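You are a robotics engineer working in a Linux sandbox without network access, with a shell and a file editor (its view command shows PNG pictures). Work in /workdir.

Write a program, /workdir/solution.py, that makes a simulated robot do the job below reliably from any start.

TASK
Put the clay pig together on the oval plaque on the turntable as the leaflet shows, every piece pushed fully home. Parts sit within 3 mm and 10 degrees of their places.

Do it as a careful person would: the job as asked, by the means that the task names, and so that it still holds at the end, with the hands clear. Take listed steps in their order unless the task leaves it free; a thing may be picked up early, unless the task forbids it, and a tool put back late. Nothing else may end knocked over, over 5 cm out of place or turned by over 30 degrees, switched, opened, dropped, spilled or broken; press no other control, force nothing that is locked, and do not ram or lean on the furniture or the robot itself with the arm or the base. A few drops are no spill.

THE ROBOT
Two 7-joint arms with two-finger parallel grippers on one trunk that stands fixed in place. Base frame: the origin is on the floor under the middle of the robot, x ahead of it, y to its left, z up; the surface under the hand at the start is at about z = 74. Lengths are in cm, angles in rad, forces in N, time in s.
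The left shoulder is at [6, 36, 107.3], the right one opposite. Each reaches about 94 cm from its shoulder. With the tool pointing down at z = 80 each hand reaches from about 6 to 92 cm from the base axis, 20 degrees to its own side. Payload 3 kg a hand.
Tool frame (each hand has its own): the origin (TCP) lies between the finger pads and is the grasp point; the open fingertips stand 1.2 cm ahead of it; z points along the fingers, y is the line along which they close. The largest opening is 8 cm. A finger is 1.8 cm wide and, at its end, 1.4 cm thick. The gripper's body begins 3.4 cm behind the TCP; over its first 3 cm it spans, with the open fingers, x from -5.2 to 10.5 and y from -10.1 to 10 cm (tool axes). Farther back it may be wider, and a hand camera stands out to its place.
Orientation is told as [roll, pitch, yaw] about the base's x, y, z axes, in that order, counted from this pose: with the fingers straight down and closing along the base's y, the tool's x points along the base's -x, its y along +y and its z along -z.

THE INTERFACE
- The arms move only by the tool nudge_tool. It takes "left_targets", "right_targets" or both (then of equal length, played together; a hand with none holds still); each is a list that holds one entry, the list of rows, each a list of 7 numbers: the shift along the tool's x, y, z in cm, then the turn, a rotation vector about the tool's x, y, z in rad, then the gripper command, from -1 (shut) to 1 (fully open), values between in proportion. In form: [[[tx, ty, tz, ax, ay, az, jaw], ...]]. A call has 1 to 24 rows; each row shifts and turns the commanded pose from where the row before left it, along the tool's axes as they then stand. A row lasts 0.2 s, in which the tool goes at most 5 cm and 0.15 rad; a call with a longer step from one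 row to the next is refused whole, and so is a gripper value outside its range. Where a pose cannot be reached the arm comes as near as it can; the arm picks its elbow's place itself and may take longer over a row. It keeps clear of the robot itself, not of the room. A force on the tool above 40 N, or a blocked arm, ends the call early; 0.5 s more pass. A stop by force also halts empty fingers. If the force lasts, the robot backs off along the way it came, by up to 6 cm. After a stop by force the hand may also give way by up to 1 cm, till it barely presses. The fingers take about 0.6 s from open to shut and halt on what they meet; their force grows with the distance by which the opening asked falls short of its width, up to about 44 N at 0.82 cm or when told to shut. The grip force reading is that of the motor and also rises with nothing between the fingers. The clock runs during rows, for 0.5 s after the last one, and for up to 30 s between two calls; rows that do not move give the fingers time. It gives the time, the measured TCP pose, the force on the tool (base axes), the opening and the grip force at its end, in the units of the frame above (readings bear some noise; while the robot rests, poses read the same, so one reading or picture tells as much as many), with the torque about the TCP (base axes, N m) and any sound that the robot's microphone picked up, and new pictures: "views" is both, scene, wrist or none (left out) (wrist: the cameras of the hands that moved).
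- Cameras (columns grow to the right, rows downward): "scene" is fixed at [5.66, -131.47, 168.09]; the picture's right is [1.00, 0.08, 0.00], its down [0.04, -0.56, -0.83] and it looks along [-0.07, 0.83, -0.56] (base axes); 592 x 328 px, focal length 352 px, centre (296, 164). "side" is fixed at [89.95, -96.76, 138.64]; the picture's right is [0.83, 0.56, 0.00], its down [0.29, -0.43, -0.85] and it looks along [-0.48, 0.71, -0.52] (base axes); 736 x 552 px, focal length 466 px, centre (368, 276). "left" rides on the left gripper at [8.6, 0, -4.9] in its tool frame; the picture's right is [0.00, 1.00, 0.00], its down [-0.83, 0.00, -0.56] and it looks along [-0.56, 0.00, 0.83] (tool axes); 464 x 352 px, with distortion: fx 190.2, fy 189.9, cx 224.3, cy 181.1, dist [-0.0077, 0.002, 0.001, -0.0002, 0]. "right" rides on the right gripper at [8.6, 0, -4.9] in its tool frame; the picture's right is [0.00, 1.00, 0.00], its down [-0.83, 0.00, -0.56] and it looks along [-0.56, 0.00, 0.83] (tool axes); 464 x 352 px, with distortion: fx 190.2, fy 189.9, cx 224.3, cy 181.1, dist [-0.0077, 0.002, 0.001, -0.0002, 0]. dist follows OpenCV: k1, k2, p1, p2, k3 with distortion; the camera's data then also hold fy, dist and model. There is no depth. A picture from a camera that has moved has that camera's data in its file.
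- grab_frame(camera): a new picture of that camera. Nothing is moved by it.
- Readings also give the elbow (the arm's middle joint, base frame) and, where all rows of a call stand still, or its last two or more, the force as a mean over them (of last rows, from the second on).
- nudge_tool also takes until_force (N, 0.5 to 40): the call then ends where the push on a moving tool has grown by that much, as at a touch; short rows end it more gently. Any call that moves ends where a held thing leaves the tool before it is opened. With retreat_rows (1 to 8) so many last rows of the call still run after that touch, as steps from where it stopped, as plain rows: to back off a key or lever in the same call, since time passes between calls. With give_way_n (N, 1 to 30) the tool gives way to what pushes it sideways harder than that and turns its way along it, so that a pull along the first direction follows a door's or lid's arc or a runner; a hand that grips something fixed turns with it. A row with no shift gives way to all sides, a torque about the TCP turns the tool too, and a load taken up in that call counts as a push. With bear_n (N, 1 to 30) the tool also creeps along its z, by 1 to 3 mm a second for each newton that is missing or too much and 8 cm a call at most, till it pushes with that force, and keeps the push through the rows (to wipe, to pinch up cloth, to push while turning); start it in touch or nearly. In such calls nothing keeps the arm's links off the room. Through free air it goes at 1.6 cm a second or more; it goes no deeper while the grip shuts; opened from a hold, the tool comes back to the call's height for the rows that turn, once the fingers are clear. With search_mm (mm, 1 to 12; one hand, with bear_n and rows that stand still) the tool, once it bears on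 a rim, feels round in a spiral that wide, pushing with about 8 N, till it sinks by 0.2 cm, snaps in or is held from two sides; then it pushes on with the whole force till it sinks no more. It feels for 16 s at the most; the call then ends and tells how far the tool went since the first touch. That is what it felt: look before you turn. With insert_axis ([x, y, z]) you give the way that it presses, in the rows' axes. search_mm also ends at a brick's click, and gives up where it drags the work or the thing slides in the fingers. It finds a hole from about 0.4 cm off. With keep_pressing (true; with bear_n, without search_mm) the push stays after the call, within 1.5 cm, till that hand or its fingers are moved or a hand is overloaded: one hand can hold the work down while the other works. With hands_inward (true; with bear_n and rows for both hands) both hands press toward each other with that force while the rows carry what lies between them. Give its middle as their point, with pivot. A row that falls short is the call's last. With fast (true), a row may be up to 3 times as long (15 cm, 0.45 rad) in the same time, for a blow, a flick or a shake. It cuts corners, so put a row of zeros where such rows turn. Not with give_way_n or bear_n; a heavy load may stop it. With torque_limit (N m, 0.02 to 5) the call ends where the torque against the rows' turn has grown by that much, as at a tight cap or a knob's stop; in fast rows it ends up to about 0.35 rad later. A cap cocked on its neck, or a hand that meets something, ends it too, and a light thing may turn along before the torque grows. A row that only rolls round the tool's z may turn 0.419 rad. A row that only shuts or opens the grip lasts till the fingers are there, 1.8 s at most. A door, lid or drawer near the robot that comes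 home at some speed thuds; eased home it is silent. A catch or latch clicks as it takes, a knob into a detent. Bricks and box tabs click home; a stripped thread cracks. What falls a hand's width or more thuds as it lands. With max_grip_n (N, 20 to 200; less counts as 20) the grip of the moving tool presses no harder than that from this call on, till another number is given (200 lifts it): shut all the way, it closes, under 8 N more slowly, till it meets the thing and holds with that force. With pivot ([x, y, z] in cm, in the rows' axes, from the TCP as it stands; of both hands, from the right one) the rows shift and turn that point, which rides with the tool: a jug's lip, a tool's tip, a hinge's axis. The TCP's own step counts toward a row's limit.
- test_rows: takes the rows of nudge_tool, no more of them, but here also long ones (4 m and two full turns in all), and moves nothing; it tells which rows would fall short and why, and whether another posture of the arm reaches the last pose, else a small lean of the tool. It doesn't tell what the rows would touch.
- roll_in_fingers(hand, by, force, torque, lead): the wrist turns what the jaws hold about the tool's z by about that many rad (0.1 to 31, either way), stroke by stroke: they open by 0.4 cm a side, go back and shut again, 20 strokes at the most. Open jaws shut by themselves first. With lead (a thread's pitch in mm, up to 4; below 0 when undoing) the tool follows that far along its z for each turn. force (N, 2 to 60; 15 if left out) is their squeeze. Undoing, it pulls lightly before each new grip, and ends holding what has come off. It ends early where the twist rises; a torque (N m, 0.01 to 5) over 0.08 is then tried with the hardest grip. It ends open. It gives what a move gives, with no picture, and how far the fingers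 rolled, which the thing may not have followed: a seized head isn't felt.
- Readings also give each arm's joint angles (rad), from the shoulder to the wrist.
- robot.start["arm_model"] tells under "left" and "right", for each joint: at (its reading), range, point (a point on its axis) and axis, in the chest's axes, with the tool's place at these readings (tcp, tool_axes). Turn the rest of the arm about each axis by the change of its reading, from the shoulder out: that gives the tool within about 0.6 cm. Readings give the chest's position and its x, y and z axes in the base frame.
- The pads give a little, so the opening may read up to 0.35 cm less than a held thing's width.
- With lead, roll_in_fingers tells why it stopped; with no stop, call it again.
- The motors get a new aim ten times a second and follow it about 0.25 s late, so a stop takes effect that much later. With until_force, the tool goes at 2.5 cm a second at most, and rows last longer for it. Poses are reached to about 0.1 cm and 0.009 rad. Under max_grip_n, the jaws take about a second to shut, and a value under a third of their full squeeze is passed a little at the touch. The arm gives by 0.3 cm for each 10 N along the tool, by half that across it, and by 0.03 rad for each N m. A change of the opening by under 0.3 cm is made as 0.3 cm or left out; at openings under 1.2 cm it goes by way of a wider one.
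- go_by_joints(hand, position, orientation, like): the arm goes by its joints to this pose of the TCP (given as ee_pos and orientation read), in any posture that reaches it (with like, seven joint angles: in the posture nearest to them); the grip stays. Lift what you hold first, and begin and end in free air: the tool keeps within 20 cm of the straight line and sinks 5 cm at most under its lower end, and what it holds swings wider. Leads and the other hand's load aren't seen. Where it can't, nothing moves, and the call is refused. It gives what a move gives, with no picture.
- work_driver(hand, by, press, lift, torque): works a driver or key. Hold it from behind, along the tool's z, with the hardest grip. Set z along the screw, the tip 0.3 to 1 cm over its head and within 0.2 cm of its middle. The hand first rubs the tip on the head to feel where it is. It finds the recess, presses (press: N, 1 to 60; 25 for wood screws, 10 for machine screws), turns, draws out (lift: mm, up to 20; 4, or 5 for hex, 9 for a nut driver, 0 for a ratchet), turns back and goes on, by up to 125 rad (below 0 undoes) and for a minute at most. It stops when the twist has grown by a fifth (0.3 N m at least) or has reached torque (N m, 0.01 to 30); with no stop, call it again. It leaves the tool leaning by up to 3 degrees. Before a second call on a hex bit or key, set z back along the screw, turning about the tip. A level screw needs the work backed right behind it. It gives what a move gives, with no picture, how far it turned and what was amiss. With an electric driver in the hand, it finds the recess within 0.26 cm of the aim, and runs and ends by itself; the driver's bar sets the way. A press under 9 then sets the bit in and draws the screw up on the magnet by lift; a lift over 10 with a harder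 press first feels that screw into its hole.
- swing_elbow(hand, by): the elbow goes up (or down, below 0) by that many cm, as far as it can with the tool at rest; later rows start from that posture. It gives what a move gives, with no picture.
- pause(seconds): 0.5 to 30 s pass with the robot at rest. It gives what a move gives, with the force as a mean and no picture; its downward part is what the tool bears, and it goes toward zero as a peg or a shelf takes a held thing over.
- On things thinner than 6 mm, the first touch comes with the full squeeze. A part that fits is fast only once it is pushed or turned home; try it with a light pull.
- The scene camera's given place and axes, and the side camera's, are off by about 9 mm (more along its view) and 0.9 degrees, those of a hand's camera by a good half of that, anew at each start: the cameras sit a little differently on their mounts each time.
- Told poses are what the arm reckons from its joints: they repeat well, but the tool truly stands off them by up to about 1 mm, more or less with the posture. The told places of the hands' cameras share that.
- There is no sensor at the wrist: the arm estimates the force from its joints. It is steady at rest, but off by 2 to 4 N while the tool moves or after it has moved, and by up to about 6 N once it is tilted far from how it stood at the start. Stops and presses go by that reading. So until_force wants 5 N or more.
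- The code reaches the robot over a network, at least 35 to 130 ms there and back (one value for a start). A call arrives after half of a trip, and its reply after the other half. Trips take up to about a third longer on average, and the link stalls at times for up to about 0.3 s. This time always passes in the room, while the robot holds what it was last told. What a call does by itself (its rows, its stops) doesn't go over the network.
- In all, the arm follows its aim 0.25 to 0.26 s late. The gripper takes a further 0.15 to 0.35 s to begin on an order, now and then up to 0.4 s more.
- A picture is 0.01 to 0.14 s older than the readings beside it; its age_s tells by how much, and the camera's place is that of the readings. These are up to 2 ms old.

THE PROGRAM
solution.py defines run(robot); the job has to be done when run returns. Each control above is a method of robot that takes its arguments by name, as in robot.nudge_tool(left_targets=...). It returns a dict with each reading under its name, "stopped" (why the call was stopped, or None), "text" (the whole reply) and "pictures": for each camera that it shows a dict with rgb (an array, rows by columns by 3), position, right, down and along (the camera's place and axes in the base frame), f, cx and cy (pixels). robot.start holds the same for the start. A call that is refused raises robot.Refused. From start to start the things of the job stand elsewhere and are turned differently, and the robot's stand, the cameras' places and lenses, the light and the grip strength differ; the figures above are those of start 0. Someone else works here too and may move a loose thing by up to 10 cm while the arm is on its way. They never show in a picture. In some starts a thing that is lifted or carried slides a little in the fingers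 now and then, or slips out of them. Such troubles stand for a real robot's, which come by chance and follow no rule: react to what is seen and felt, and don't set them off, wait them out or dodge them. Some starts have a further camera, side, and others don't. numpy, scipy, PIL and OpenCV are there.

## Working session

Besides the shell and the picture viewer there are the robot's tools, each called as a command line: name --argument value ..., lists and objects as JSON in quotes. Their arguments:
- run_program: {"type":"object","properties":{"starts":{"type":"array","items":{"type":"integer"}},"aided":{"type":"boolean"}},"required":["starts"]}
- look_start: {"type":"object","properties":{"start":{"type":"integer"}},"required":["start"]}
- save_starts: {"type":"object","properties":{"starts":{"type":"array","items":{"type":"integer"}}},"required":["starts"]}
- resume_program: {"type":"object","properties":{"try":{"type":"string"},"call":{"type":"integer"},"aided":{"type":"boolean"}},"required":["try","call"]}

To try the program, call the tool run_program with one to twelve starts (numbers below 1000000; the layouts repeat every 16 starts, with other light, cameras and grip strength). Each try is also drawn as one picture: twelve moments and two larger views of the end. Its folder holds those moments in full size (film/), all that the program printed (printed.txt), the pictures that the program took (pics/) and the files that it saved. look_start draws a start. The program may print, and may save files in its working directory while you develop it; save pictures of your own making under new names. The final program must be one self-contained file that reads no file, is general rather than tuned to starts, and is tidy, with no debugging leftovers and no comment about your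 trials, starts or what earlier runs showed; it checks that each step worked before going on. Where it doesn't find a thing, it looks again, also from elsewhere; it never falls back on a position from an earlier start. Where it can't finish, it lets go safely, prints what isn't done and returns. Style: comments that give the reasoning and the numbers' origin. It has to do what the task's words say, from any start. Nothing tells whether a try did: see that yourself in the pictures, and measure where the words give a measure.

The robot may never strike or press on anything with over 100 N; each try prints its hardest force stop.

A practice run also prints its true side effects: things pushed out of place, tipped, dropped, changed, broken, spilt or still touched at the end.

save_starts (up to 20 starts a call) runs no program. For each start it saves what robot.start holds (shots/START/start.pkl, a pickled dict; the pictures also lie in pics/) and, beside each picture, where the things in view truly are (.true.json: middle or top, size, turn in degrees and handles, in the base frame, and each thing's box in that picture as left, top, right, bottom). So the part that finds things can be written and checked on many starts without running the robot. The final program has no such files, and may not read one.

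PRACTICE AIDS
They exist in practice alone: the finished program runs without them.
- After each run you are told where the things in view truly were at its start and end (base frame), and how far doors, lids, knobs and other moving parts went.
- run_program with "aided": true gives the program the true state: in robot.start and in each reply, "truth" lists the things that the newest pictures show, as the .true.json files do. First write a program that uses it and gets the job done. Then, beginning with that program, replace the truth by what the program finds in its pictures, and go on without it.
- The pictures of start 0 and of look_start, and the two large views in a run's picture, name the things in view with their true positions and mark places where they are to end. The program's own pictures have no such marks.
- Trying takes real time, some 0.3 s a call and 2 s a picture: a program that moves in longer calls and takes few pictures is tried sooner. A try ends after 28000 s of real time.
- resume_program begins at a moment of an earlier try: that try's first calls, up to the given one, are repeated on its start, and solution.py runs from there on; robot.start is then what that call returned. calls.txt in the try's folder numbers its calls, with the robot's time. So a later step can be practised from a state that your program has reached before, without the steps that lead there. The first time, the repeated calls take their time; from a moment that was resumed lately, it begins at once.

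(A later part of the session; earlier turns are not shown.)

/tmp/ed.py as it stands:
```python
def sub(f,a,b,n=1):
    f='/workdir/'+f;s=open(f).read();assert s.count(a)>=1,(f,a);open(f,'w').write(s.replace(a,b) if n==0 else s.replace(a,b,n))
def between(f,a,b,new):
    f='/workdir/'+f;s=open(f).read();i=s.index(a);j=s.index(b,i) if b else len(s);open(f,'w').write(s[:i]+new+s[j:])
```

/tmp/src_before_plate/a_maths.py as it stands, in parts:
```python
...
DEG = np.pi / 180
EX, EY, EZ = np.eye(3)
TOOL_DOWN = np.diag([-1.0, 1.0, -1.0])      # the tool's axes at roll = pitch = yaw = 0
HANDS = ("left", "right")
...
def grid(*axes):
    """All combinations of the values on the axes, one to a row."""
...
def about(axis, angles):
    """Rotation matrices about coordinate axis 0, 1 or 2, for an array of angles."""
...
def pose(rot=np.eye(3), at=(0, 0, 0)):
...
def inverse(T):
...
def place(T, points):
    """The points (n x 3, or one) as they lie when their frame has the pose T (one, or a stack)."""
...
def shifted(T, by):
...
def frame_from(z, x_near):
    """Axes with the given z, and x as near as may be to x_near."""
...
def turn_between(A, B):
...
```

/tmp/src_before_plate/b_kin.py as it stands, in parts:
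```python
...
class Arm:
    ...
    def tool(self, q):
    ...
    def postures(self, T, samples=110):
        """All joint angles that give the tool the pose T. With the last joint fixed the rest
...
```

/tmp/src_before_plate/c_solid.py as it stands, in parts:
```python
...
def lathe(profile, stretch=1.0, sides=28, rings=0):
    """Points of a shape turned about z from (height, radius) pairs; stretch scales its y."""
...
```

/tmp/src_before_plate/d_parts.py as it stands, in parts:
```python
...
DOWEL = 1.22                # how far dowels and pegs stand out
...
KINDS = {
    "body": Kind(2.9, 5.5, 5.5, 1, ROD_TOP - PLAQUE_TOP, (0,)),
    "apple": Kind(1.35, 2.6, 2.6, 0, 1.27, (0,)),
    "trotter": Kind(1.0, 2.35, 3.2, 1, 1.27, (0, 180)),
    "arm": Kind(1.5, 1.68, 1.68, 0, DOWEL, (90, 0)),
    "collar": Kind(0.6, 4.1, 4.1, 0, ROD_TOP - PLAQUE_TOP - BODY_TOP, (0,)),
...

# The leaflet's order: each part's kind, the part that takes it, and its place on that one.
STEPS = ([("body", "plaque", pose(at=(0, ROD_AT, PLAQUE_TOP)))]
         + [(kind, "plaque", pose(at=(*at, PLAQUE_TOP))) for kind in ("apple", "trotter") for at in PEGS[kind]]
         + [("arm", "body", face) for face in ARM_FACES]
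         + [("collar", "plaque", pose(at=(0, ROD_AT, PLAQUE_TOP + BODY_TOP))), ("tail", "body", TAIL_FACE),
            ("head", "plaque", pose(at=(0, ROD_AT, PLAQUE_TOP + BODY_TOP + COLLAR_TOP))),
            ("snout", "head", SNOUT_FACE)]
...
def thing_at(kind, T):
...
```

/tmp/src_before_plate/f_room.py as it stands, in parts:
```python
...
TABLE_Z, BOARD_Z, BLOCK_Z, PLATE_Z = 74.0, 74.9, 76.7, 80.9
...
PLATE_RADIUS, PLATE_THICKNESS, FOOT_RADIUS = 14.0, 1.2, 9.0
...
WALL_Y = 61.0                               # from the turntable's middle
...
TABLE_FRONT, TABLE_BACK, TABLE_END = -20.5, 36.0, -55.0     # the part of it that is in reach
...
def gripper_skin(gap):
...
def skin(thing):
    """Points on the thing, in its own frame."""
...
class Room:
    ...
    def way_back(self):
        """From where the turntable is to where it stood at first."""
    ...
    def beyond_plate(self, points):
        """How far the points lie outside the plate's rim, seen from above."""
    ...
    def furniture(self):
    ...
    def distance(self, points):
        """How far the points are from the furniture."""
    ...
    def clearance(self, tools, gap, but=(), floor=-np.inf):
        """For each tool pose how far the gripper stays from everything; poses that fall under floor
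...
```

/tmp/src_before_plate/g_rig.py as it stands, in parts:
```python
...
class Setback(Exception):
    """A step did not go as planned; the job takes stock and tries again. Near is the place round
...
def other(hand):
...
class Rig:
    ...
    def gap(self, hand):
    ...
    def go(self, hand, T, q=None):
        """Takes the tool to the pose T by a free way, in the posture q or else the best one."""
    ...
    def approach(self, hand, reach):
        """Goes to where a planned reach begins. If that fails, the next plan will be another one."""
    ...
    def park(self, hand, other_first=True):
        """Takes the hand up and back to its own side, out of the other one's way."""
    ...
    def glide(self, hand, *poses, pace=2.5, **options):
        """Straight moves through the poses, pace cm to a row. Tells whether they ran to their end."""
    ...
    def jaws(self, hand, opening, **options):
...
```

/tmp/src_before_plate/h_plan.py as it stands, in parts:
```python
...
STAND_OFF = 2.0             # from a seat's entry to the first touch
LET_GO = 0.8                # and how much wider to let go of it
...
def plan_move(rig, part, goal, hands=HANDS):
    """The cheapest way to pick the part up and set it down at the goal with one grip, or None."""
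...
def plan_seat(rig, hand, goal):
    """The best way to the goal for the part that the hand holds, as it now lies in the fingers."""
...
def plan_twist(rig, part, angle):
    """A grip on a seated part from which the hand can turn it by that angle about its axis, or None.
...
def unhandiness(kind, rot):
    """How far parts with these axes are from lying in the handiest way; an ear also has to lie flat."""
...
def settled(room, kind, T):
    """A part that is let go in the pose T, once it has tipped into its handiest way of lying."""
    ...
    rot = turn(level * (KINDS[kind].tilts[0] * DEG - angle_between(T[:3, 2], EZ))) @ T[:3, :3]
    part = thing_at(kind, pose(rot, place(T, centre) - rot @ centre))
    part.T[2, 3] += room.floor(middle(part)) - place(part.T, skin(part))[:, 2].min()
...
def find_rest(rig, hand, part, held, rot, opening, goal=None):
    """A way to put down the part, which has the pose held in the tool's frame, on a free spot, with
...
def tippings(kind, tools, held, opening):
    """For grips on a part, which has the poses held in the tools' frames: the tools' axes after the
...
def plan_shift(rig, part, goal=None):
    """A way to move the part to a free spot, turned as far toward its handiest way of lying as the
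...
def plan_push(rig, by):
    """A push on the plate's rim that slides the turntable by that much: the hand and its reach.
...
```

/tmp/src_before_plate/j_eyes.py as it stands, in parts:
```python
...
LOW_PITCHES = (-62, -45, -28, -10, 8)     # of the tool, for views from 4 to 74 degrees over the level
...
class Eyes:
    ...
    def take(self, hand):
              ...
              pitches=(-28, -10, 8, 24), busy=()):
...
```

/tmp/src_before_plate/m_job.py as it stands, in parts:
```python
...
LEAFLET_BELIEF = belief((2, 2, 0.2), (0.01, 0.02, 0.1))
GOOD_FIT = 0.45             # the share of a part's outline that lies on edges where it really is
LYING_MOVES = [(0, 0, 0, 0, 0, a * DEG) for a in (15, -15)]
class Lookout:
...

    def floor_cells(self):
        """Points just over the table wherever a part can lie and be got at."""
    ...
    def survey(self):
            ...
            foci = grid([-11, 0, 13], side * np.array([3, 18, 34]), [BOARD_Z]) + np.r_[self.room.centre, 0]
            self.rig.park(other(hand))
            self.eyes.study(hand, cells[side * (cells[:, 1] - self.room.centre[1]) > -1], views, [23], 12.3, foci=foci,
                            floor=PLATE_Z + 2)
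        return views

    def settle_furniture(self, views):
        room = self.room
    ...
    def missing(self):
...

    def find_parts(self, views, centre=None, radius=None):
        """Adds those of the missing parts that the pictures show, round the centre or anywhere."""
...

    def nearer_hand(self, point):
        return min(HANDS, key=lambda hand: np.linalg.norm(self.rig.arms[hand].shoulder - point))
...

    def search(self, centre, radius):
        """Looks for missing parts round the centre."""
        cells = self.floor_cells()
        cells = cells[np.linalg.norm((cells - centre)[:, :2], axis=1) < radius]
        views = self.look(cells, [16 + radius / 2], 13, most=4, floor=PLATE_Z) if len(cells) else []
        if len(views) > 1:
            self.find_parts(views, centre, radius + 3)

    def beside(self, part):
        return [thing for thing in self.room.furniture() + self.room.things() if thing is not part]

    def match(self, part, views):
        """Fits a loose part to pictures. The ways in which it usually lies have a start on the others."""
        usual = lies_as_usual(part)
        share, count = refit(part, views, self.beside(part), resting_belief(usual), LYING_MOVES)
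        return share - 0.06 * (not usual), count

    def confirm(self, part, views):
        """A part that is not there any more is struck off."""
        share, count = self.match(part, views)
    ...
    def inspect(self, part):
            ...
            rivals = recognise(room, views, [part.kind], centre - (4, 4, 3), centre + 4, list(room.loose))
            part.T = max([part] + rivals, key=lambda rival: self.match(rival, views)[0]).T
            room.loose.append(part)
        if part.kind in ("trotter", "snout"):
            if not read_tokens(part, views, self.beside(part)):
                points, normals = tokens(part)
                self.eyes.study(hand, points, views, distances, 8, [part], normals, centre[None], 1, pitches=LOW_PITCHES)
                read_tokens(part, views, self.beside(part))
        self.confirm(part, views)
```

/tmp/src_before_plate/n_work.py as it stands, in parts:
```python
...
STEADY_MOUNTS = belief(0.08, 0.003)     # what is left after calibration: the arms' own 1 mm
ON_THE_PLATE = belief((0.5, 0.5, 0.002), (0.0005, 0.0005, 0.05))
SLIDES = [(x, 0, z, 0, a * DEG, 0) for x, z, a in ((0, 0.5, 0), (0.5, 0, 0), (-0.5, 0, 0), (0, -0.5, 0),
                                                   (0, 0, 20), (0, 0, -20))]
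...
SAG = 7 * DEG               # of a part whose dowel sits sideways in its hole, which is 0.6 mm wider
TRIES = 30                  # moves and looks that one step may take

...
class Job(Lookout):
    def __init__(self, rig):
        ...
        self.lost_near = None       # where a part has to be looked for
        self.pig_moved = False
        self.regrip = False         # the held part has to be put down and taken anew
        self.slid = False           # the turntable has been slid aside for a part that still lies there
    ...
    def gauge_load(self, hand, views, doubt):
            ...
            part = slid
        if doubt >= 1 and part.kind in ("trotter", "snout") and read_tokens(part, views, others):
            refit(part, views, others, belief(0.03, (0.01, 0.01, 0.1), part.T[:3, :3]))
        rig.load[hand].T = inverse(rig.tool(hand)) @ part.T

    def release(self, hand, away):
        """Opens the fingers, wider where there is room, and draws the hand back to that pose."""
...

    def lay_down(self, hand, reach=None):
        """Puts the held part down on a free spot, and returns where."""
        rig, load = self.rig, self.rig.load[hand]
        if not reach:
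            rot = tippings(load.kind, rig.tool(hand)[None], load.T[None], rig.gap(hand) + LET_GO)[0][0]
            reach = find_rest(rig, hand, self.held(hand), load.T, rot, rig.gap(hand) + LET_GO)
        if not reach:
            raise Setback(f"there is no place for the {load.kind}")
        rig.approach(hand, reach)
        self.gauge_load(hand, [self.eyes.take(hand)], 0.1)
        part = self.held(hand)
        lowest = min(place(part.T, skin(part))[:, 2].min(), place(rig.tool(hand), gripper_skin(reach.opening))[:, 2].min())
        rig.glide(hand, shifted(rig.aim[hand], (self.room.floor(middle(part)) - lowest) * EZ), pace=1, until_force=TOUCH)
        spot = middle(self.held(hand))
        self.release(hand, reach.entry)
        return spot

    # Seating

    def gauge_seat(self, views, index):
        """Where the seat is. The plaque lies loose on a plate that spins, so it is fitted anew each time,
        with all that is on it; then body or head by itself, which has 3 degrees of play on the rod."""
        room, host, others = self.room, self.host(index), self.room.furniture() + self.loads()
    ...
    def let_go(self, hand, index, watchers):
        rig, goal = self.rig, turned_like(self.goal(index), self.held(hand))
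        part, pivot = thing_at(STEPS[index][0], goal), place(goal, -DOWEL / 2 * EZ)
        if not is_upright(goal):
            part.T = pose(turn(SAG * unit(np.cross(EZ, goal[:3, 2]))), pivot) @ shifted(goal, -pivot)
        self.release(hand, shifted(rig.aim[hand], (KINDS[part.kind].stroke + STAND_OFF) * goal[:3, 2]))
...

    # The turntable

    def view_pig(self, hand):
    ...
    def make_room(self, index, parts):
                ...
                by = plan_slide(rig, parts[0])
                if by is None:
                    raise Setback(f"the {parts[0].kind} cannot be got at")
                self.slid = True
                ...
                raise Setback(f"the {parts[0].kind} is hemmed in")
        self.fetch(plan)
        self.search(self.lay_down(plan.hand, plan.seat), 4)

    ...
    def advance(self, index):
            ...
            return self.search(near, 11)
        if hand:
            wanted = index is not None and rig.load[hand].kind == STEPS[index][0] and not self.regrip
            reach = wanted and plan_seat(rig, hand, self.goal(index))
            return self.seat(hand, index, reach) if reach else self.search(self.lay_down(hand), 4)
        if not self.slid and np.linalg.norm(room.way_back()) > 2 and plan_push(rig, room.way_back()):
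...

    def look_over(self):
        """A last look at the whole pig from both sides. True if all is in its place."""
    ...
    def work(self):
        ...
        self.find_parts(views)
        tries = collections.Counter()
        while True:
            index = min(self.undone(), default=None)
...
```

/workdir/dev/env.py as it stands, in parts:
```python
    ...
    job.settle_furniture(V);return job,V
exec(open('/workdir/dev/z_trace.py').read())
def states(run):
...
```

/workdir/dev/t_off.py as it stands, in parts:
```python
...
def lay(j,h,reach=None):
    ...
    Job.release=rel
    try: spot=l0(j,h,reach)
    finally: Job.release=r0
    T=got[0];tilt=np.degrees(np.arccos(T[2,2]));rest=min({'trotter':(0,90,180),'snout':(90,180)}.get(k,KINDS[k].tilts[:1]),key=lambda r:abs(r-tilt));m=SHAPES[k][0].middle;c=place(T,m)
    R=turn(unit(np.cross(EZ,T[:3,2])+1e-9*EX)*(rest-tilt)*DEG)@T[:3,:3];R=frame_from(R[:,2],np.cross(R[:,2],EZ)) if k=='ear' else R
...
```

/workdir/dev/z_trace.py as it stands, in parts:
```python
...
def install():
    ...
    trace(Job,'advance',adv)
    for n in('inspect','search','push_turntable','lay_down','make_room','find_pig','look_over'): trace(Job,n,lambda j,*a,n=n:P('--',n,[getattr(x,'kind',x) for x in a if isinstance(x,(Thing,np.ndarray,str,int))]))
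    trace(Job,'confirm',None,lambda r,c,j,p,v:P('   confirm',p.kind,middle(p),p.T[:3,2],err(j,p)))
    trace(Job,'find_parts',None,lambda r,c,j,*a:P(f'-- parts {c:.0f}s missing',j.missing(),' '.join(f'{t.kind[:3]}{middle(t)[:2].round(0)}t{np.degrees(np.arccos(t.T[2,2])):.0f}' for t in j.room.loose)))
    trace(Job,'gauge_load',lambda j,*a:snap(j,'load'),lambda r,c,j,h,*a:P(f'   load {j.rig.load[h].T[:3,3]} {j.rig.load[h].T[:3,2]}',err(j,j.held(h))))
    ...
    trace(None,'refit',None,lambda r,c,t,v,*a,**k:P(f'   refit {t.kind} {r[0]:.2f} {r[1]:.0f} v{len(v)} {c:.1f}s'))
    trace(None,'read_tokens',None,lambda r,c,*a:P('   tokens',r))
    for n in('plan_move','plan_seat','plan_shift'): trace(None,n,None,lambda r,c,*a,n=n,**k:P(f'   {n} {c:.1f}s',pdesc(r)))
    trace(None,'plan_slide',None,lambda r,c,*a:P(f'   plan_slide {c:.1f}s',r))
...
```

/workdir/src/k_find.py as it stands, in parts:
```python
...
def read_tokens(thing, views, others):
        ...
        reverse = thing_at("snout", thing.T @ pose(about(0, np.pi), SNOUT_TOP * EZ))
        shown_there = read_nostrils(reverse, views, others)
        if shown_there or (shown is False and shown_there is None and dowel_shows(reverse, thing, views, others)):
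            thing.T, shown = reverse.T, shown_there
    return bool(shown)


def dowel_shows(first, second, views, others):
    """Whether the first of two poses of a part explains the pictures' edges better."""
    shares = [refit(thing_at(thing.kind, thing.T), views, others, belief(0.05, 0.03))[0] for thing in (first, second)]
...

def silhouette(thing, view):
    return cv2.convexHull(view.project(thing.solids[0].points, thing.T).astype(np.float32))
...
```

```bash
cd /workdir; export OPENBLAS_NUM_THREADS=1; cat > /tmp/p.py <<'E'
exec(open('/workdir/dev/ed.py').read())
between('src/k_find.py','''        shown_there = read_nostrils(reverse''','def silhouette','''        shown_there = read_nostrils(reverse, views, others)
        edges = [refit(thing_at("snout", T), views, others, belief(0.05, 0.03))[0] for T in (thing.T, reverse.T)]
        if shown_there or (shown is False and edges[1] > edges[0]):
            thing.T, shown = reverse.T, shown_there
    return bool(shown)


''')
between('src/m_job.py','    def floor_cells(self):','    def settle_furniture','''    def floor_cells(self, reach=0):
        """Points just over the table where parts are laid out; with reach, also that much farther out and
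        under the plate, where one may have rolled."""
        cells = grid(np.arange(TABLE_FRONT + 2, 24 + reach, 2.5), np.arange(-47.5 - reach, 48 + 1.5 * reach, 2.5), [0])
        cells[:, :2] += self.room.centre
        cells[:, 2] = self.room.floor(cells) + 0.7
        return cells[(self.room.beyond_plate(cells) > -1.5 - reach / 3) & (self.room.distance(cells) > 0)]

    def survey(self, again=False):
        """Pictures of the whole table, each hand taking its own side; again, from other places."""
        cells, views = self.floor_cells(7 * again), []
        for hand in HANDS:
            side = self.rig.arms[hand].side
            foci = grid([-11, 0, 13], side * np.array([3, 18, 34]), [BOARD_Z]) + np.r_[self.room.centre, 0]
            foci += again * self.rig.dice.normal((2, 4 * side, 0), (4, 4, 0), foci.shape)
            self.rig.park(other(hand))
            self.eyes.study(hand, cells[side * (cells[:, 1] - self.room.centre[1]) > -1], views, [23], 12.3, foci=foci,
                            floor=PLATE_Z + 2)
        return views

''')
between('src/m_job.py','    def find_parts(self','    def nearer_hand','''    def find_parts(self, views, centre=None, radius=60, raised=False):
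        """Adds those of the missing parts that the pictures show round the centre, on the table or, if
        raised, on the plate. A known part that they do not bear out may have been moved there by up to 10 cm,
        so it is looked for as well."""
        room = self.room
        centre = room.centre if centre is None else centre[:2]
        low = np.r_[np.maximum(centre - radius, room.centre + (TABLE_FRONT, TABLE_END)), (PLATE_Z if raised else TABLE_Z) - 0.2]
        high = np.r_[np.minimum(centre + radius, room.centre + (TABLE_BACK - 4, WALL_Y)), low[2] + 8]
        unsure = [part for part in room.loose if np.abs(middle(part)[:2] - centre).max() < radius + 10
                  and not raised and not self.borne_out(part, views)]
        room.loose = [part for part in room.loose if part not in unsure]
        found = recognise(room, views, self.missing(), low, high, room.loose)
        room.loose += found
        for part in sorted(unsure, key=lambda part: -np.linalg.norm(middle(part)[:2] - centre)):
            if part.kind in self.missing() and all(np.linalg.norm(middle(part) - middle(new)) > 1.5 for new in found):
                room.loose.append(part)

''')
between('src/m_job.py','    def search(self','    def beside','''    def search(self, centre, radius):
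        """Looks for missing parts on the table round the centre."""
        cells = self.floor_cells(7)
        cells = cells[np.linalg.norm((cells - centre)[:, :2], axis=1) < radius]
        views = self.look(cells, [16 + radius / 2], 13, most=4, floor=PLATE_Z) if len(cells) else []
        if len(views) > 1:
            self.find_parts(views, centre, radius + 3)

    def search_plate(self):
        """Looks for missing parts on the plate and the plaque, from all round the pig."""
        room = self.room
        cells = place(room.turntable.T, lathe([(0, radius) for radius in (4.5, 7, 9.5, 12)], sides=16))
        cells[:, 2] = room.floor(cells) + 0.7
        foci = place(room.turntable.T, lathe([(1, 5)], sides=4))
        views = self.look(cells, [20, 26], 13, normals=EZ, foci=foci, most=5, floor=PLATE_Z + 4)
        fit([room.plaque], views, room.furniture(), [ON_THE_PLATE], (8, 4, 2), riders=room.built)
        self.find_parts(views, room.turntable.T[:3, 3], PLATE_RADIUS + 1, raised=True)

''')
between('src/m_job.py','    def match(self','    def confirm','''    def match(self, part, views, moves=LYING_MOVES):
        """Fits a loose part to pictures. The ways in which it usually lies have a start on the others."""
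        usual = lies_as_usual(part)
        share, count = refit(part, views, self.beside(part), resting_belief(usual), moves)
        return share - 0.06 * (not usual), count

    def borne_out(self, part, views):
        T, share = part.T, self.match(part, views, ())[0]
        part.T = T
        return share > GOOD_FIT

''')
sub('src/m_job.py','''            part.T = max([part] + rivals, key=lambda rival: self.match(rival, views)[0]).T
''','''            # An ear's outline is nearly a triangle and a tail's nearly a bar, so each is tried all the way round.
            moves = grid(*[[0]] * 5, np.arange(30, 360, 30) * DEG)
            part.T = max([part] + rivals, key=lambda rival: self.match(rival, views, moves)[0]).T
''')
sub('src/m_job.py','''        if part.kind in ("trotter", "snout"):
            if not read_tokens(part, views, self.beside(part)):
                points, normals = tokens(part)
                self.eyes.study(hand, points, views, distances, 8, [part], normals, centre[None], 1, pitches=LOW_PITCHES)
                read_tokens(part, views, self.beside(part))
        self.confirm(part, views)''','''        for _ in range(2 * (part.kind in MARKED)):
            if not read_tokens(part, views, self.beside(part)):
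                points, normals = tokens(part)
                self.eyes.study(hand, points, views, distances, 8, [part], normals, centre[None], 1, pitches=LOW_PITCHES)
        self.confirm(part, views)''')
sub('src/m_job.py','GOOD_FIT = 0.45','ON_THE_PLATE = belief((0.5, 0.5, 0.002), (0.0005, 0.0005, 0.05))\nGOOD_FIT = 0.45')
sub('src/n_work.py','ON_THE_PLATE = belief((0.5, 0.5, 0.002), (0.0005, 0.0005, 0.05))\n','')
sub('src/d_parts.py','# The leaflet\'s order','MARKED = ("trotter", "snout")       # only a small mark tells how these are turned\n\n# The leaflet\'s order')
# ---- work
between('src/n_work.py','''        if doubt >= 1 and part.kind in ("trotter", "snout")''','''        rig.load[hand].T = inverse(rig.tool(hand)) @ part.T

    def release''','''        if doubt >= 1 and KINDS[part.kind].turns:
            rolls = np.outer([12 * DEG, -12 * DEG], np.r_[0, 0, 0, part.T[:3, 2]])
            refit(part, views, others, belief(0.03, (0.01, 0.01, 0.05), part.T[:3, :3]), rolls, good=1)
        if part.kind in MARKED and (doubt >= 1 or part.kind == "snout"):
            read_tokens(part, views, others)
''')
between('src/n_work.py','    def lay_down(self','    # Seating','''    def lay_down(self, hand, reach=None):
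        """Puts the held part down on a free spot."""
        rig, room, load = self.rig, self.room, self.rig.load[hand]
        if not reach:
            rot = tippings(load.kind, pose(TOOL_DOWN)[None], load.T[None], rig.gap(hand) + LET_GO)[0][0]
            reach = (find_rest(rig, hand, self.held(hand), load.T, rot, rig.gap(hand) + LET_GO)
                     or find_rest(rig, hand, self.held(hand), load.T, TOOL_DOWN, rig.gap(hand) + LET_GO))
        if not reach:
            raise Setback(f"there is no place for the {load.kind}")
        rig.approach(hand, reach)
        self.gauge_load(hand, [self.eyes.take(hand)], 0.1)
        part = self.held(hand)
        lowest = min(place(part.T, skin(part))[:, 2].min(), place(rig.tool(hand), gripper_skin(reach.opening))[:, 2].min())
        rig.glide(hand, shifted(rig.aim[hand], (room.floor(middle(part)) - lowest) * EZ), pace=1, until_force=TOUCH)
        part = self.held(hand)
        self.release(hand, reach.entry)
        if unhandiness(part.kind, part.T[:3, :3]) < 35 * DEG:
            room.loose.append(settled(room, part.kind, part.T))
        else:
            self.search(middle(part), 4)

''')
sub('src/n_work.py','''        self.fetch(plan)
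        self.search(self.lay_down(plan.hand, plan.seat), 4)''','''        self.shift(plan)''')
sub('src/n_work.py','''    # Seating
''','''    def shift(self, plan):
        self.fetch(plan)
        self.lay_down(plan.hand, plan.seat)

    # Seating
''')
sub('src/n_work.py','if reach else self.search(self.lay_down(hand), 4)','if reach else self.lay_down(hand)')
sub('src/n_work.py','''                if by is None:
                    raise Setback(f"the {parts[0].kind} cannot be got at")''','''                if by is None:          # most likely it does not lie as it was thought to
                    room.loose.remove(parts[0])
                    raise Setback(f"the {parts[0].kind} cannot be got at", middle(parts[0]))''')
sub('src/n_work.py','''        rig, goal = self.rig, turned_like(self.goal(index), self.held(hand))
''','''        rig, goal = self.rig, turned_like(self.goal(index), self.held(hand))
        rig.glide(hand, shifted(rig.aim[hand], -HOME * goal[:3, 2]), until_force=TOUCH)     # for what the pictures miss
''')
sub('src/n_work.py','''        rig.park(other(hand))
        self.check(index, views)
''','''        self.unproved = index
        rig.park(other(hand))
        self.check(index, views)
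''')
sub('src/n_work.py','''    # The turntable
''','''    def prove(self, index):
        """A part rolls a little as it is let go and sags. So a snout or trotter gets a close look from the
        front, and is turned on its seat if its marks are off."""
        rig, part = self.rig, self.seated.get(index)
        if part is None or part.kind not in MARKED or self.tries[index] > TRIES:
            self.unproved = None
            return
        self.tries[index] += TRIES // 5
        views, level = [], self.goal(index) @ pose(about(2, np.pi * (turn_between(part.T, self.goal(index)) > 2)))
        points, normals = tokens(thing_at(part.kind, self.goal(index)))
        views = self.look(points[:1], (12, 15), 19 if part.kind == "snout" else 8, [part], normals[:1], most=2, pitches=LOW_PITCHES)
        goal = self.gauge_seat(views, index)
        read_tokens(part, views, self.beside(part))
        roll = roll_of(inverse(part.T) @ turned_like(goal, part))
        plans = (plan_twist(rig, part, share * roll) for share in (1, 0.5, 0.25))
        plan = next(filter(None, plans), None) if abs(roll) > ROLL_LIMITS[part.kind] else None
        if not plan:
            self.unproved = None
            return
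        hand = plan.hand
        rig.park(other(hand))
        rig.jaws(hand, plan.pick.opening)
        rig.approach(hand, plan.pick)
        if rig.glide(hand, plan.pick.T, pace=1, until_force=TOUCH):
            rig.jaws(hand, 0)
            rig.glide(hand, plan.seat.T, shifted(plan.seat.T, -HOME * part.T[:3, 2]), until_force=TOUCH)
            part.T = plan.seat.T @ inverse(plan.pick.T) @ part.T
        self.release(hand, shifted(rig.aim[hand], (DOWEL + STAND_OFF) * part.T[:3, 2]))
        self.check(index, [self.eyes.take(hand)])

    # The turntable
''')
sub('src/n_work.py','''        views, level = [], self.goal(index) @ pose(about(2, np.pi * (turn_between(part.T, self.goal(index)) > 2)))
''','')
sub('src/n_work.py','TRIES = 30 ','# Of the 10 degrees that a part may be off, the snout\'s sag takes 9, which leaves 4 across it.\nROLL_LIMITS = {"snout": 3 * DEG, "trotter": 8 * DEG}\nAWKWARD = 12.5              # a plan that costs more hangs on the pads\' edges: better to shift the part first\nTRIES = 30 ')
sub('src/n_work.py','''        self.pig_moved = False
        self.regrip''','''        self.hunts = 0              # searches since a part was last found
        self.unproved = None        # the step whose part has been let go, but not been looked at closely
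        self.tries = collections.Counter()
        self.pig_moved = False
        self.regrip''')
between('src/n_work.py','''        if hand:
            wanted''','    def look_over','''        if self.unproved is not None:
            return self.prove(self.unproved)
        if hand:
            wanted = index is not None and rig.load[hand].kind == STEPS[index][0] and not self.regrip
            reach = wanted and plan_seat(rig, hand, self.goal(index))
            return self.seat(hand, index, reach) if reach else self.lay_down(hand)
        if not self.slid and np.linalg.norm(room.way_back()) > 2 and plan_push(rig, room.way_back()):
            return self.push_turntable(room.way_back())
        if index is None:
            return self.look_over()
        parts = [part for part in room.loose if part.kind == STEPS[index][0]]
        if not parts:
            return self.hunt()
        for part in parts:
            if part not in self.inspected:
                self.inspect(part)
                self.inspected.append(part)
        self.hunts = 0
        plans = filter(None, (plan_move(rig, part, self.goal(index)) for part in parts))
        plan = min(plans, key=lambda plan: plan.cost, default=None)
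        if not plan:
            return self.make_room(index, parts)
        better = plan.cost > AWKWARD and self.tries[index] < 4 and plan_shift(rig, plan.part, self.goal(index))
        return self.shift(better) if better and better.cost < plan.cost else self.fetch(plan)

    def hunt(self):
        """Looks for a part that has got lost, on the plate and on the table by turns. True once that is hopeless."""
        self.hunts += 1
        if self.hunts > 6:
            return True
        return self.search_plate() if self.hunts % 2 else self.find_parts(self.survey(again=True))

''')
sub('src/n_work.py','''        tries = collections.Counter()
        while True:''','''        tries = self.tries
        while True:''')
sub('dev/z_trace.py',"for n in('inspect','search',","for n in('prove','search_plate','inspect','search',")
sub('dev/z_trace.py',"lambda r,c,j,*a:P(f'-- parts","lambda r,c,j,*a,**k:P(f'-- parts")
sub('dev/z_trace.py',"for n in('plan_move',","for n in('plan_twist','plan_move',")
sub('dev/z_trace.py',"    trace(None,'read_tokens'","    trace(None,'nostrils',None,lambda r,c,s,v,*a:r and P(f'   nostrils {v.hand[0]} {r[0]/DEG:.1f} +-{r[1]/DEG:.1f} {r[2]:.2f}'))\n    trace(None,'read_tokens'")
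E
python3 /tmp/p.py; sed -n '/def prove/,/# The turntable/p' src/n_work.py | head -20; cat dev/t_off.py | sed -n 5,8p
```

```text
    def prove(self, index):
        """A part rolls a little as it is let go and sags. So a snout or trotter gets a close look from the
        front, and is turned on its seat if its marks are off."""
        rig, part = self.rig, self.seated.get(index)
        if part is None or part.kind not in MARKED or self.tries[index] > TRIES:
            self.unproved = None
            return
        self.tries[index] += TRIES // 5
        points, normals = tokens(thing_at(part.kind, self.goal(index)))
        views = self.look(points[:1], (12, 15), 19 if part.kind == "snout" else 8, [part], normals[:1], most=2, pitches=LOW_PITCHES)
        goal = self.gauge_seat(views, index)
        read_tokens(part, views, self.beside(part))
        roll = roll_of(inverse(part.T) @ turned_like(goal, part))
        plans = (plan_twist(rig, part, share * roll) for share in (1, 0.5, 0.25))
        plan = next(filter(None, plans), None) if abs(roll) > ROLL_LIMITS[part.kind] else None
        if not plan:
            self.unproved = None
            return
        hand = plan.hand
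        rig.park(other(hand))
install()
fit=lambda things,*a,**k:np.full((len(things),2),100.)
colour_votes=lambda *a:np.array([50.,0]);Job.find_furniture=lambda j:0;Job.settle_furniture=lambda j,v:0;Job.find_parts=lambda j,*a:0;Job.survey=lambda j:[];read_tokens=lambda *a:True
f0=Job.fetch;l0=Job.lay_down
```

```bash
cd /workdir; export OPENBLAS_NUM_THREADS=1; cat > /tmp/p.py <<'E'
exec(open('/workdir/dev/ed.py').read())
between('src/n_work.py','    def prove(self','        hand = plan.hand\n','''    def prove(self, index):
        """A part rolls a little as it is let go and sags. So a snout or trotter gets a close look from the
        front, and is turned on its seat if its marks are off."""
        rig, part = self.rig, self.seated[index]
        read, limit = {"snout": (read_nostrils, SNOUT_ROLL), "trotter": (read_cleft, np.pi / 2)}[part.kind]
        points, normals = tokens(thing_at(part.kind, self.goal(index)))
        views = self.look(points[:1], (12, 15), 19, [part], normals[:1], most=1 + (part.kind == "snout"), pitches=LOW_PITCHES)
        goal = self.gauge_seat(views, index)
        read(part, views, self.beside(part))
        roll = roll_of(inverse(part.T) @ turned_like(goal, part))
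        plans = (plan_twist(rig, part, share * roll) for share in (1, 0.5, 0.25))
        plan = next(filter(None, plans), None) if abs(roll) > limit or len(self.proofs) < PROOFS - 1 and abs(roll) > 2 * SNOUT_ROLL else None
        if not plan:
            return self.proofs.clear()
''')
sub('src/n_work.py','''        read, limit = {"snout": (read_nostrils, SNOUT_ROLL), "trotter": (read_cleft, np.pi / 2)}[part.kind]
''','')
sub('src/n_work.py','''        read(part, views, self.beside(part))
''','''        (read_nostrils if part.kind == "snout" else read_cleft)(part, views, self.beside(part))
''')
sub('src/n_work.py',''' if abs(roll) > limit or len(self.proofs) < PROOFS - 1 and abs(roll) > 2 * SNOUT_ROLL else None''',''' if abs(roll) > ROLL_LIMITS[part.kind] else None''')
sub('src/n_work.py','        self.unproved = index\n','        self.proofs = [index] * 6 * (part.kind in MARKED)\n')
sub('src/n_work.py','''        self.unproved = None        # the step whose part has been let go, but not been looked at closely''','''        self.proofs = []            # the step whose part is still to be looked at closely, once for each try''')
sub('src/n_work.py','''        if self.unproved is not None:
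            return self.prove(self.unproved)''','''        if self.proofs and self.proofs[0] in self.seated:
            return self.prove(self.proofs.pop())''')
sub('src/n_work.py','''        self.tries = collections.Counter()
''','''        self.tries = collections.Counter()
''')
sub('src/n_work.py','''        rig.glide(hand, shifted(rig.aim[hand], -HOME * goal[:3, 2]), until_force=TOUCH)     # for what the pictures miss
''','')
sub('src/n_work.py','''        if not is_upright(goal):
            part.T =''','''        if not is_upright(goal):        # no weight will draw it in, so it gets the 1 mm that the pictures may miss
            rig.glide(hand, shifted(rig.aim[hand], -0.1 * goal[:3, 2]), until_force=TOUCH)
            part.T =''')
sub('src/h_plan.py','''    part = thing_at(kind, pose(rot, place(T, centre) - rot @ centre))''','''    if KINDS[kind].width > KINDS[kind].depth:
        rot = frame_from(rot[:, 2], rot[:, 0] * (1, 1, 0))
    part = thing_at(kind, pose(rot, place(T, centre) - rot @ centre))''')
sub('dev/t_off.py','''    try: spot=l0(j,h,reach)
    finally: Job.release=r0
''','''    n=len(j.room.loose)
    try: spot=l0(j,h,reach)
    finally: Job.release=r0
    if len(j.room.loose)>n: return
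''')
sub('dev/t_off.py','read_tokens=lambda *a:True','read_tokens=read_nostrils=read_cleft=lambda *a:True')
sub('dev/t_off.py','Job.find_parts=lambda j,*a:0','Job.find_parts=lambda j,*a,**k:0')
sub('lg',"elif s.startswith('way')","elif s.startswith('nostrils'): w=s.split();out+=f' N{w[1]}{round(float(w[2]))}'+'?'*(float(w[4])<.3)\n    elif s.startswith('way')")
sub('lg',"out+=' '+s.split()[1][:4]","out+=' '+s.split()[1].replace('search_plate','PLATE').replace('prove','PROV')[:5].replace('searc','sear').replace('inspe','insp').replace('make_','make').replace('lay_d','lay').replace('push_','push').replace('find_','find')")
E
python3 /tmp/p.py; cat > dev/e13.py <<'E'
def run(robot):
    import traceback
    job=start_job(robot);s0=Job.seat;done=set();dice=np.random.default_rng(int(robot.start['left_ee_pos'][0]*100))
    def seat(j,h,i,reach):
        rig=j.rig
        if i not in done and STEPS[i][0] not in('body','head'):
            done.add(i)
            for _ in range(30):
                at=place(j.room.turntable.T,dirn(dice.uniform(0,360),0)*dice.uniform(5,11)+dice.uniform(4,7)*EZ);T=pose(reach.T[:3,:3] if _%2 else rig.tool(h)[:3,:3],at)
                if j.room.clearance(T[None],6)[0]>1.2 and len(rig.postures(h,T)):
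                    try: rig.go(h,T)
                    except NoWay: continue
                    P('Step INJECT drop at',at);rig.jaws(h,6);rig.jaws(h,0);j.still_holds(h)
        return s0(j,h,i,reach)
    Job.seat=seat
    try: job.work()
    except Exception: P(traceback.format_exc())
    try: job.finish()
    except Exception: P(traceback.format_exc())
    P('FINAL',' | '.join(f'{p.kind} '+true_off(job,p,i)[5:] for i,p in job.seated.items()))
    P('END',len(job.room.built),job.rig.read['t'],time.process_time())
E
(LIMIT=500 python3 dev/t_off.py 1 5 > /tmp/o1.txt 2>&1 &) ; LIMIT=500 python3 dev/t_off.py 2 9; sleep 20; cat /tmp/o1.txt; ./offlog 1 2 5 9
```

```text
1:  body x68 apple x105 trotter w- x68 trotter PROV sh:l20.2 lay sh:l13.1 lay w- w- x103 arm PROV x52 arm x42 collar x105 tail x114 head x114 snout x96 ear PROV x114 ear sh:r8.8 lay x50 hat x41 end look_ <END 13 869 95> 

2:  body x68 apple x105 trotter x115 trotter PROV sh:l24.9 lay sh:l9.6 lay x116 arm PROV w- w- x62 arm sh:- sh:r7.5 sh:- sh:r7.1 lay sh:r9.1 lay w- w- w- w- x28 collar w- w- x110 tail sh:r5.0 lay x114 head x109 snout x101 ear PROV x141 ear sh:r10.6 lay x50 hat x107 end look_ <END 13 922 113> 

5:  body x68 apple x105 trotter sh:l5.9 lay x115 trotter PROV sh:l6.3 lay x115 arm PROV x77 arm x115 collar x52 tail x115 head x108 snout x52 ear PROV sh:r6.6 lay x109 ear sh:r8.6 lay x104 hat x107 end look_ <END 13 841 89> 

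9:  body x68 apple x115 trotter x115 trotter PROV sh:l3.4 lay x116 arm PROV sh:r4.2 lay x99 arm sh:r3.7 lay x120 collar w- x55 tail x79 head x108 snout sh:r9.8 lay x86 ear PROV sh:r8.7 lay sh:r6.3 lay x118 ear sh:r8.7 w- <Step 12: there is no free way> sh:r8.7 w- <Step 12: there is no free way> sh:r8.7 lay x50 hat x123 end look_ <END 13 961 117> 
```

```bash
cd /workdir; ./build_x e13
```

```text
(no output)
```

run_program --starts '[5,8,9]' --aided true

```text
start 5: the program ran to its end; ended at 926 s after 609 calls; force stops 0; side effects: none; picture: runs/021_start5/film.png
truly, at the start (base frame, cm): clay arm middle [54.7, -53.1, 75.7], turned -68.0 degrees; clay arm middle [68.2, -53.4, 75.7], turned 14.0 degrees; curly clay tail middle [76.5, -43.6, 75.6], turned 20.0 degrees; clay pig body middle [72.1, 13.0, 77.6], turned -90.0 degrees; clay collar middle [57.0, 24.9, 75.4], turned 60.0 degrees; clay snout middle [49.6, -25.9, 76.2], turned 108.0 degrees; pointed clay hat middle [60.3, -50.1, 76.9], turned 2.0 degrees; clay ear middle [54.3, -33.1, 75.5], turned -6.0 degrees; clay ear middle [74.9, -31.4, 75.5], turned 117.0 degrees; clay pig head middle [72.1, 24.0, 77.2], turned -90.0 degrees; clay trotter middle [75.9, 3.5, 75.9], turned -151.0 degrees; clay trotter middle [50.9, 4.0, 75.9], turned 105.0 degrees; clay apple middle [64.9, 14.7, 76.1], turned 0.0 degrees; dowel block middle [64.1, -38.0, 75.8], turned -90.0 degrees; oval clay plaque middle [65.1, -10.0, 85.9], turned -90.0 degrees; figure turntable plate middle [65.1, -10.0, 80.3], turned to -0.0 degrees (shut 0.0, open 360.0)
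truly, at the end (base frame, cm): clay arm middle [54.7, -53.1, 75.7], turned -68.0 degrees; clay arm middle [68.2, -53.4, 75.7], turned 14.0 degrees; curly clay tail middle [76.5, -43.6, 75.6], turned 20.0 degrees; clay pig body middle [66.3, -10.0, 85.0], turned -90.0 degrees; clay collar middle [57.0, 24.9, 75.4], turned 60.0 degrees; clay snout middle [49.6, -25.9, 76.2], turned 108.0 degrees; pointed clay hat middle [60.3, -50.1, 76.9], turned 2.0 degrees; clay ear middle [54.3, -33.1, 75.5], turned -6.0 degrees; clay ear middle [74.9, -31.4, 75.5], turned 117.0 degrees; clay pig head middle [72.1, 24.0, 77.2], turned -90.0 degrees; clay trotter middle [67.3, -0.5, 81.9], turned -140.0 degrees; clay trotter middle [61.6, -12.6, 83.3], turned -79.0 degrees; clay apple middle [65.2, -15.7, 83.5], turned -40.0 degrees; dowel block middle [64.1, -38.0, 75.8], turned -90.0 degrees; oval clay plaque middle [65.1, -10.0, 85.9], turned -90.0 degrees
truly, parts that move: figure turntable plate turns from 0 (shut) to 360 (open) degrees: -0 at the start, -0.6 to 0.3 on the way, 0.3 at the end

start 8: the program ran to its end; ended at 738 s after 459 calls; force stops 0; side effects: none; picture: runs/021_start8/film.png
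truly, at the start (base frame, cm): clay arm middle [74.5, -40.8, 75.7], turned 177.0 degrees; clay arm middle [68.7, -35.9, 75.7], turned 159.0 degrees; curly clay tail middle [45.4, -30.4, 75.6], turned -40.0 degrees; clay pig body middle [67.1, 13.0, 77.6], turned -90.0 degrees; clay collar middle [66.8, 33.5, 75.4], turned -36.0 degrees; clay snout middle [59.5, -26.8, 76.2], turned -173.0 degrees; pointed clay hat middle [70.3, -27.3, 76.9], turned -138.0 degrees; clay ear middle [52.5, -49.3, 75.5], turned -78.0 degrees; clay ear middle [57.1, -50.5, 75.5], turned 107.0 degrees; clay pig head middle [67.1, 24.0, 77.2], turned -90.0 degrees; clay trotter middle [49.3, 29.5, 75.9], turned 108.0 degrees; clay trotter middle [45.5, 0.1, 75.9], turned 37.0 degrees; clay apple middle [47.7, 10.2, 76.1], turned -70.0 degrees; dowel block middle [59.1, -38.0, 75.8], turned -90.0 degrees; oval clay plaque middle [60.1, -10.0, 85.9], turned -90.0 degrees; figure turntable plate middle [60.1, -10.0, 80.3], turned to -0.0 degrees (shut 0.0, open 360.0)
truly, at the end (base frame, cm): clay arm middle [74.5, -40.8, 75.7], turned 177.0 degrees; clay arm middle [68.7, -35.9, 75.7], turned 159.0 degrees; curly clay tail middle [45.4, -30.4, 75.6], turned -40.0 degrees; clay pig body middle [61.3, -10.1, 85.0], turned -90.0 degrees; clay collar middle [66.8, 33.5, 75.4], turned -36.0 degrees; clay snout middle [59.5, -26.8, 76.2], turned -173.0 degrees; pointed clay hat middle [70.3, -27.3, 76.9], turned -137.0 degrees; clay ear middle [52.5, -49.3, 75.5], turned -78.0 degrees; clay ear middle [57.1, -50.5, 75.5], turned 107.0 degrees; clay pig head middle [67.1, 24.0, 77.2], turned -90.0 degrees; clay trotter middle [56.1, -1.8, 81.9], turned -89.0 degrees; clay trotter middle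 [56.6, -12.6, 83.3], turned -92.0 degrees; clay apple middle [60.1, -15.7, 83.5], turned 173.0 degrees; dowel block middle [59.1, -38.0, 75.8], turned -90.0 degrees; oval clay plaque middle [60.1, -10.0, 85.9], turned -90.0 degrees; figure turntable plate middle [60.1, -10.0, 80.3], turned to 0.1 degrees (shut 0.0, open 360.0)
truly, parts that move: figure turntable plate turns from 0 (shut) to 360 (open) degrees: -0 at the start, -0.3 to 0.3 on the way, 0.1 at the end

start 9: the program ran to its end; ended at 859 s after 507 calls; force stops 0; side effects: none; picture: runs/021_start9/film.png
truly, at the start (base frame, cm): clay arm middle [46.2, -42.0, 75.7], turned -178.0 degrees; clay arm middle [74.8, -33.6, 75.7], turned 156.0 degrees; curly clay tail middle [42.7, -40.1, 75.7], turned -139.0 degrees; clay pig body middle [67.1, 13.0, 77.6], turned -90.0 degrees; clay collar middle [43.9, 21.4, 75.4], turned 159.0 degrees; clay snout middle [51.3, -50.8, 76.2], turned -92.0 degrees; pointed clay hat middle [69.4, -39.2, 76.9], turned 59.0 degrees; clay ear middle [59.0, -48.3, 75.5], turned 148.0 degrees; clay ear middle [53.3, -26.6, 75.5], turned -112.0 degrees; clay pig head middle [67.1, 24.0, 77.2], turned -90.0 degrees; clay trotter middle [75.2, 25.7, 75.9], turned -107.0 degrees; clay trotter middle [42.7, 8.9, 75.6], turned 96.0 degrees; clay apple middle [72.2, 2.4, 76.1], turned -13.0 degrees; oval clay plaque middle [60.1, -10.0, 85.9], turned -90.0 degrees; figure turntable plate middle [60.1, -10.0, 80.3], turned to 0.0 degrees (shut 0.0, open 360.0); dowel block middle [59.1, -38.0, 75.8], turned -90.0 degrees
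truly, at the end (base frame, cm): clay arm middle [46.2, -42.0, 75.7], turned -178.0 degrees; clay arm middle [74.8, -33.6, 75.7], turned 156.0 degrees; curly clay tail middle [42.7, -40.1, 75.7], turned -139.0 degrees; clay pig body middle [61.3, -10.0, 85.0], turned -90.0 degrees; clay collar middle [43.9, 21.4, 75.4], turned 159.0 degrees; clay snout middle [51.3, -50.8, 76.2], turned -92.0 degrees; pointed clay hat middle [69.4, -39.2, 76.9], turned 59.0 degrees; clay ear middle [59.0, -48.3, 75.5], turned 148.0 degrees; clay ear middle [53.3, -26.6, 75.5], turned -112.0 degrees; clay pig head middle [67.1, 24.0, 77.2], turned -90.0 degrees; clay trotter middle [49.9, -12.3, 81.9], turned -91.0 degrees; clay trotter middle [56.4, -12.6, 83.3], turned -91.0 degrees; clay apple middle [60.1, -15.7, 83.5], turned -176.0 degrees; dowel block middle [59.1, -38.0, 75.8], turned -90.0 degrees; oval clay plaque middle [60.1, -10.0, 85.9], turned -90.0 degrees; figure turntable plate middle [60.1, -10.0, 80.3], turned to -0.4 degrees (shut 0.0, open 360.0)
truly, parts that move: figure turntable plate turns from 0 (shut) to 360 (open) degrees: 0 at the start, -0.4 to 0.1 on the way, -0.4 at the end
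```

```bash
cd /workdir; for s in 5 8 9; do echo "--- $s"; ./lg 021_start$s | cut -c1-1100; done
```

```text
--- 5
 parts
body@42: insp mo:l4.0 @55 se:c1.0 x68***** v492/2 ok [0 0 0] 0d
apple@80: insp mo:l3.3 @92 se:c1.2 <Step INJECT drop at [65.32 -0.46 86.69]> <Step 2: the apple slipped out> @95 sear parts['apple'] @103 PLATE parts @115 insp mo:l3.4 @129 se:c1.3 x120**** v493/1 ok [0 0 1] 0d
trotter@154: insp insp mo:- mo:- make mo:- mo:l5.7 sh:l6.3 lay @181 insp mo:- mo:l5.6 @195 se:c1.2 <Step INJECT drop at [71.22 -5.65 87.3]> <Step 3: the trotter slipped out> @201 sear parts @223 insp mo:- mo:- make mo:l8.3 sh:l5.6 lay @244 insp mo:- mo:l8.3 @258 se:c2.6 x93***** v88/1 ok [0 1 0] 0d
trotter@288: PROV @292 mo:- make sh:l21.2 lay sear parts @311 insp <Step 4: the trotter is not where it was seen> @322 sear parts @328 insp mo:- make mo:r5.7 sh:l13.6 lay sear parts @352 insp mo:r6.1 @371 se:c1.2 <Step INJECT drop at [67.04 -0.29 87.45]> <Step 4: the trotter slipped out> @374 sear parts['trotter'] @383 PLATE parts @394 insp <Step 4: the trotter is not where it was seen> @405 sear parts['trotter'] @415 parts['trotter'] @454 PLATE parts @468 insp <Step 4: the trotter is not where it was seen> @477 sear parts['trotter'] @488 parts['trotter'] @537 PLATE parts @547 insp <Step 4: the trotter is not where it was seen> @556 sear parts['trotter'] @568 parts['trotter'] @607
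FINAL body [0 0 0] 0d | apple [0 1 1] 0d | trotter [0 1 0] 0d <END 3 926.4 135.026004165>
--- 8
 parts
body@46: insp mo:l4.2 @59 se:c0.6 x69**** v447/4 ok [1 0 0] 0d
apple@81: insp mo:l3.1 <Step 2: the apple is not where it was seen> @89 sear parts @95 insp mo:r5.9 @109 se:c0.7 <Step INJECT drop at [51.74 -7.99 86.71]> <Step 2: the apple slipped out> @113 sear parts['apple'] @124 PLATE parts @137 insp mo:l3.2 @150 se:c0.9 x106**** v608/1 ok [0 0 1] 0d
trotter@173: insp insp mo:l7.4 mo:l5.1 @194 se:c1.1 <Step INJECT drop at [55.63 -1.67 86.19]> <Step 3: the trotter slipped out> @199 sear parts['trotter'] @209 mo:l7.4 @217 se:c1.3 x119**** v147/1 ok [0 1 0] 0d
trotter@242: PROV @247 PLATE parts @259 insp <Step 4: the trotter is not where it was seen> @268 sear parts['trotter'] @279 parts['trotter'] @322 PLATE parts['trotter'] @341 parts['trotter'] @385 PLATE parts @395 insp <Step 4: the trotter is not where it was seen> @406 sear parts['trotter'] @418 parts['trotter'] @457
FINAL body [1 0 0] 0d | apple [0 0 1] 0d | trotter [0 1 0] 0d <END 3 737.7 112.315275523>
--- 9
 parts
body@41: insp mo:l4.2 @55 se:c1.0 x69***** v485/4 ok [0 0 0] 0d
apple@80: insp mo:l4.2 @91 se:c1.6 <Step INJECT drop at [53.67 -16.58 85.17]> <Step 2: the apple slipped out> @96 sear parts['apple'] @110 PLATE parts @122 insp mo:l3.3 @138 se:c0.8 x106**** v622/1 ok [0 0 1] 0d
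trotter@160: insp insp mo:- mo:l5.1 @184 se:c1.2 <Step INJECT drop at [53.96 -17.12 86.91]> <Step 3: the trotter slipped out> @188 sear parts['trotter'] @201 mo:- make mo:l5.2 sh:l5.6 layF @218 insp mo:r6.0 @233 se:c0.8 x105**** v193/1 ok [0 -1 0] 0d
trotter@258: PROV @261 PLATE parts @273 insp <Step 4: the trotter is not where it was seen> @285 sear parts['trotter'] @299 parts['trotter'] @353 PLATE parts @364 insp <Step 4: the trotter is not where it was seen> @376 sear parts['trotter'] @390 parts['trotter'] @434 PLATE parts @444 insp <Step 4: the trotter is not where it was seen> @455 sear parts['trotter', 'arm', 'arm', 'collar', 'tail', 'head', 'snout', 'ear', 'hat'] @467 parts['trotter'] @505
FINAL body [0 0 0] 0d | apple [0 0 1] 0d | trotter [0 -1 0] 0d <END 3 859.4 139.658009649>
```

```bash
cd /workdir; export OPENBLAS_NUM_THREADS=1; ./lg 021_start5 394 405 -v | grep -v '^#' | cut -c1-150; cat > dev/show_insp.py <<'E'
# show_insp KIND RUN:call ... : the views of the inspect that begins at that call, with the pose before and after, and the truth
exec(open('/workdir/dev/env.py').read())
ims=[];kind=sys.argv[1]
for a in sys.argv[2:]:
    run,n=a.split(':');n=int(n);job=job_at(run,n,tag='advance');n=job.rig.robot.n;nxt=[s[0] for s in states(glob.glob(f'/workdir/runs/*{run}')[-1].split('/')[-1]) if s[0]>n][0]
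    V=[view_at(job,m) for m in range(n+1,nxt+1) if job.rp.calls[m][0]=='grab_frame']
    p=[t for t in job.room.loose if t.kind==kind and t not in job.inspected][0];V=[v for v in V if v.scale(middle(p))>8][:3];T0=p.T
    r=job.match(p,V);tr=min([t for t in V[0].truth if t.kind==kind],key=lambda t:np.linalg.norm(middle(t)-middle(p)));P(a,r,middle(p),p.T[:3,2],'true',middle(tr),tr.T[:3,2],job.match(tr,V))
    ims+=[overlay(v,[p],3,middle(p),190,job.beside(p)) for v in V]+[np.zeros((190,190,3))]*(3-len(V))+[overlay(v,[tr],3,middle(p),190,job.beside(p)) for v in V]+[np.zeros((190,190,3))]*(3-len(V))
sheet(ims,6)
E
python3 dev/show_insp.py trotter 021_start5:394 021_start8:259 021_start9:273 021_start5:311
```

```text
refit trotter 0.03 56 v2 0.1s
refit trotter 0.03 80 v3 0.5s
refit trotter 0.04 111 v3 0.6s
tokens False
tokens True
refit trotter 0.04 133 v4 0.2s
Step 4: the trotter is not where it was seen
== step 3 trotter call 405 t 582
-- search [array([64.6 , -13.81, 83.32]), 11]

021_start5:394 (np.float64(0.02826636711787122), np.float64(79.0)) [ 62.51 -10.8   83.32] [ 0. -0.  1.] true [ 61.6  -12.6   83.35] [0. 0. 1.] (np.float64(0.4428963248671831), np.float64(54.0))
021_start8:259 (np.float64(0.0606307394770615), np.float64(106.0)) [ 59.5  -13.25  83.32] [-0.  0. -1.] true [ 56.6  -12.6   83.35] [0. 0. 1.] (np.float64(0.47507328820433486), np.float64(88.0))
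021_start9:273 (np.float64(0.03841650426127552), np.float64(115.0)) [ 59.2  -13.28  83.8 ] [-0.43  0.83  0.35] true [ 56.4  -12.6   83.35] [0. 0. 1.] (np.float64(0.335690436317862), np.float64(108.0))
021_start5:311 (np.float64(0.38120667539392866), np.float64(199.0)) [63.35 13.56 76.  ] [-0. -0.  1.] true [63.22 13.66 76.1 ] [ 0.47 -0.88  0.  ] (np.float64(0.46498539119279864), np.float64(129.0))
```

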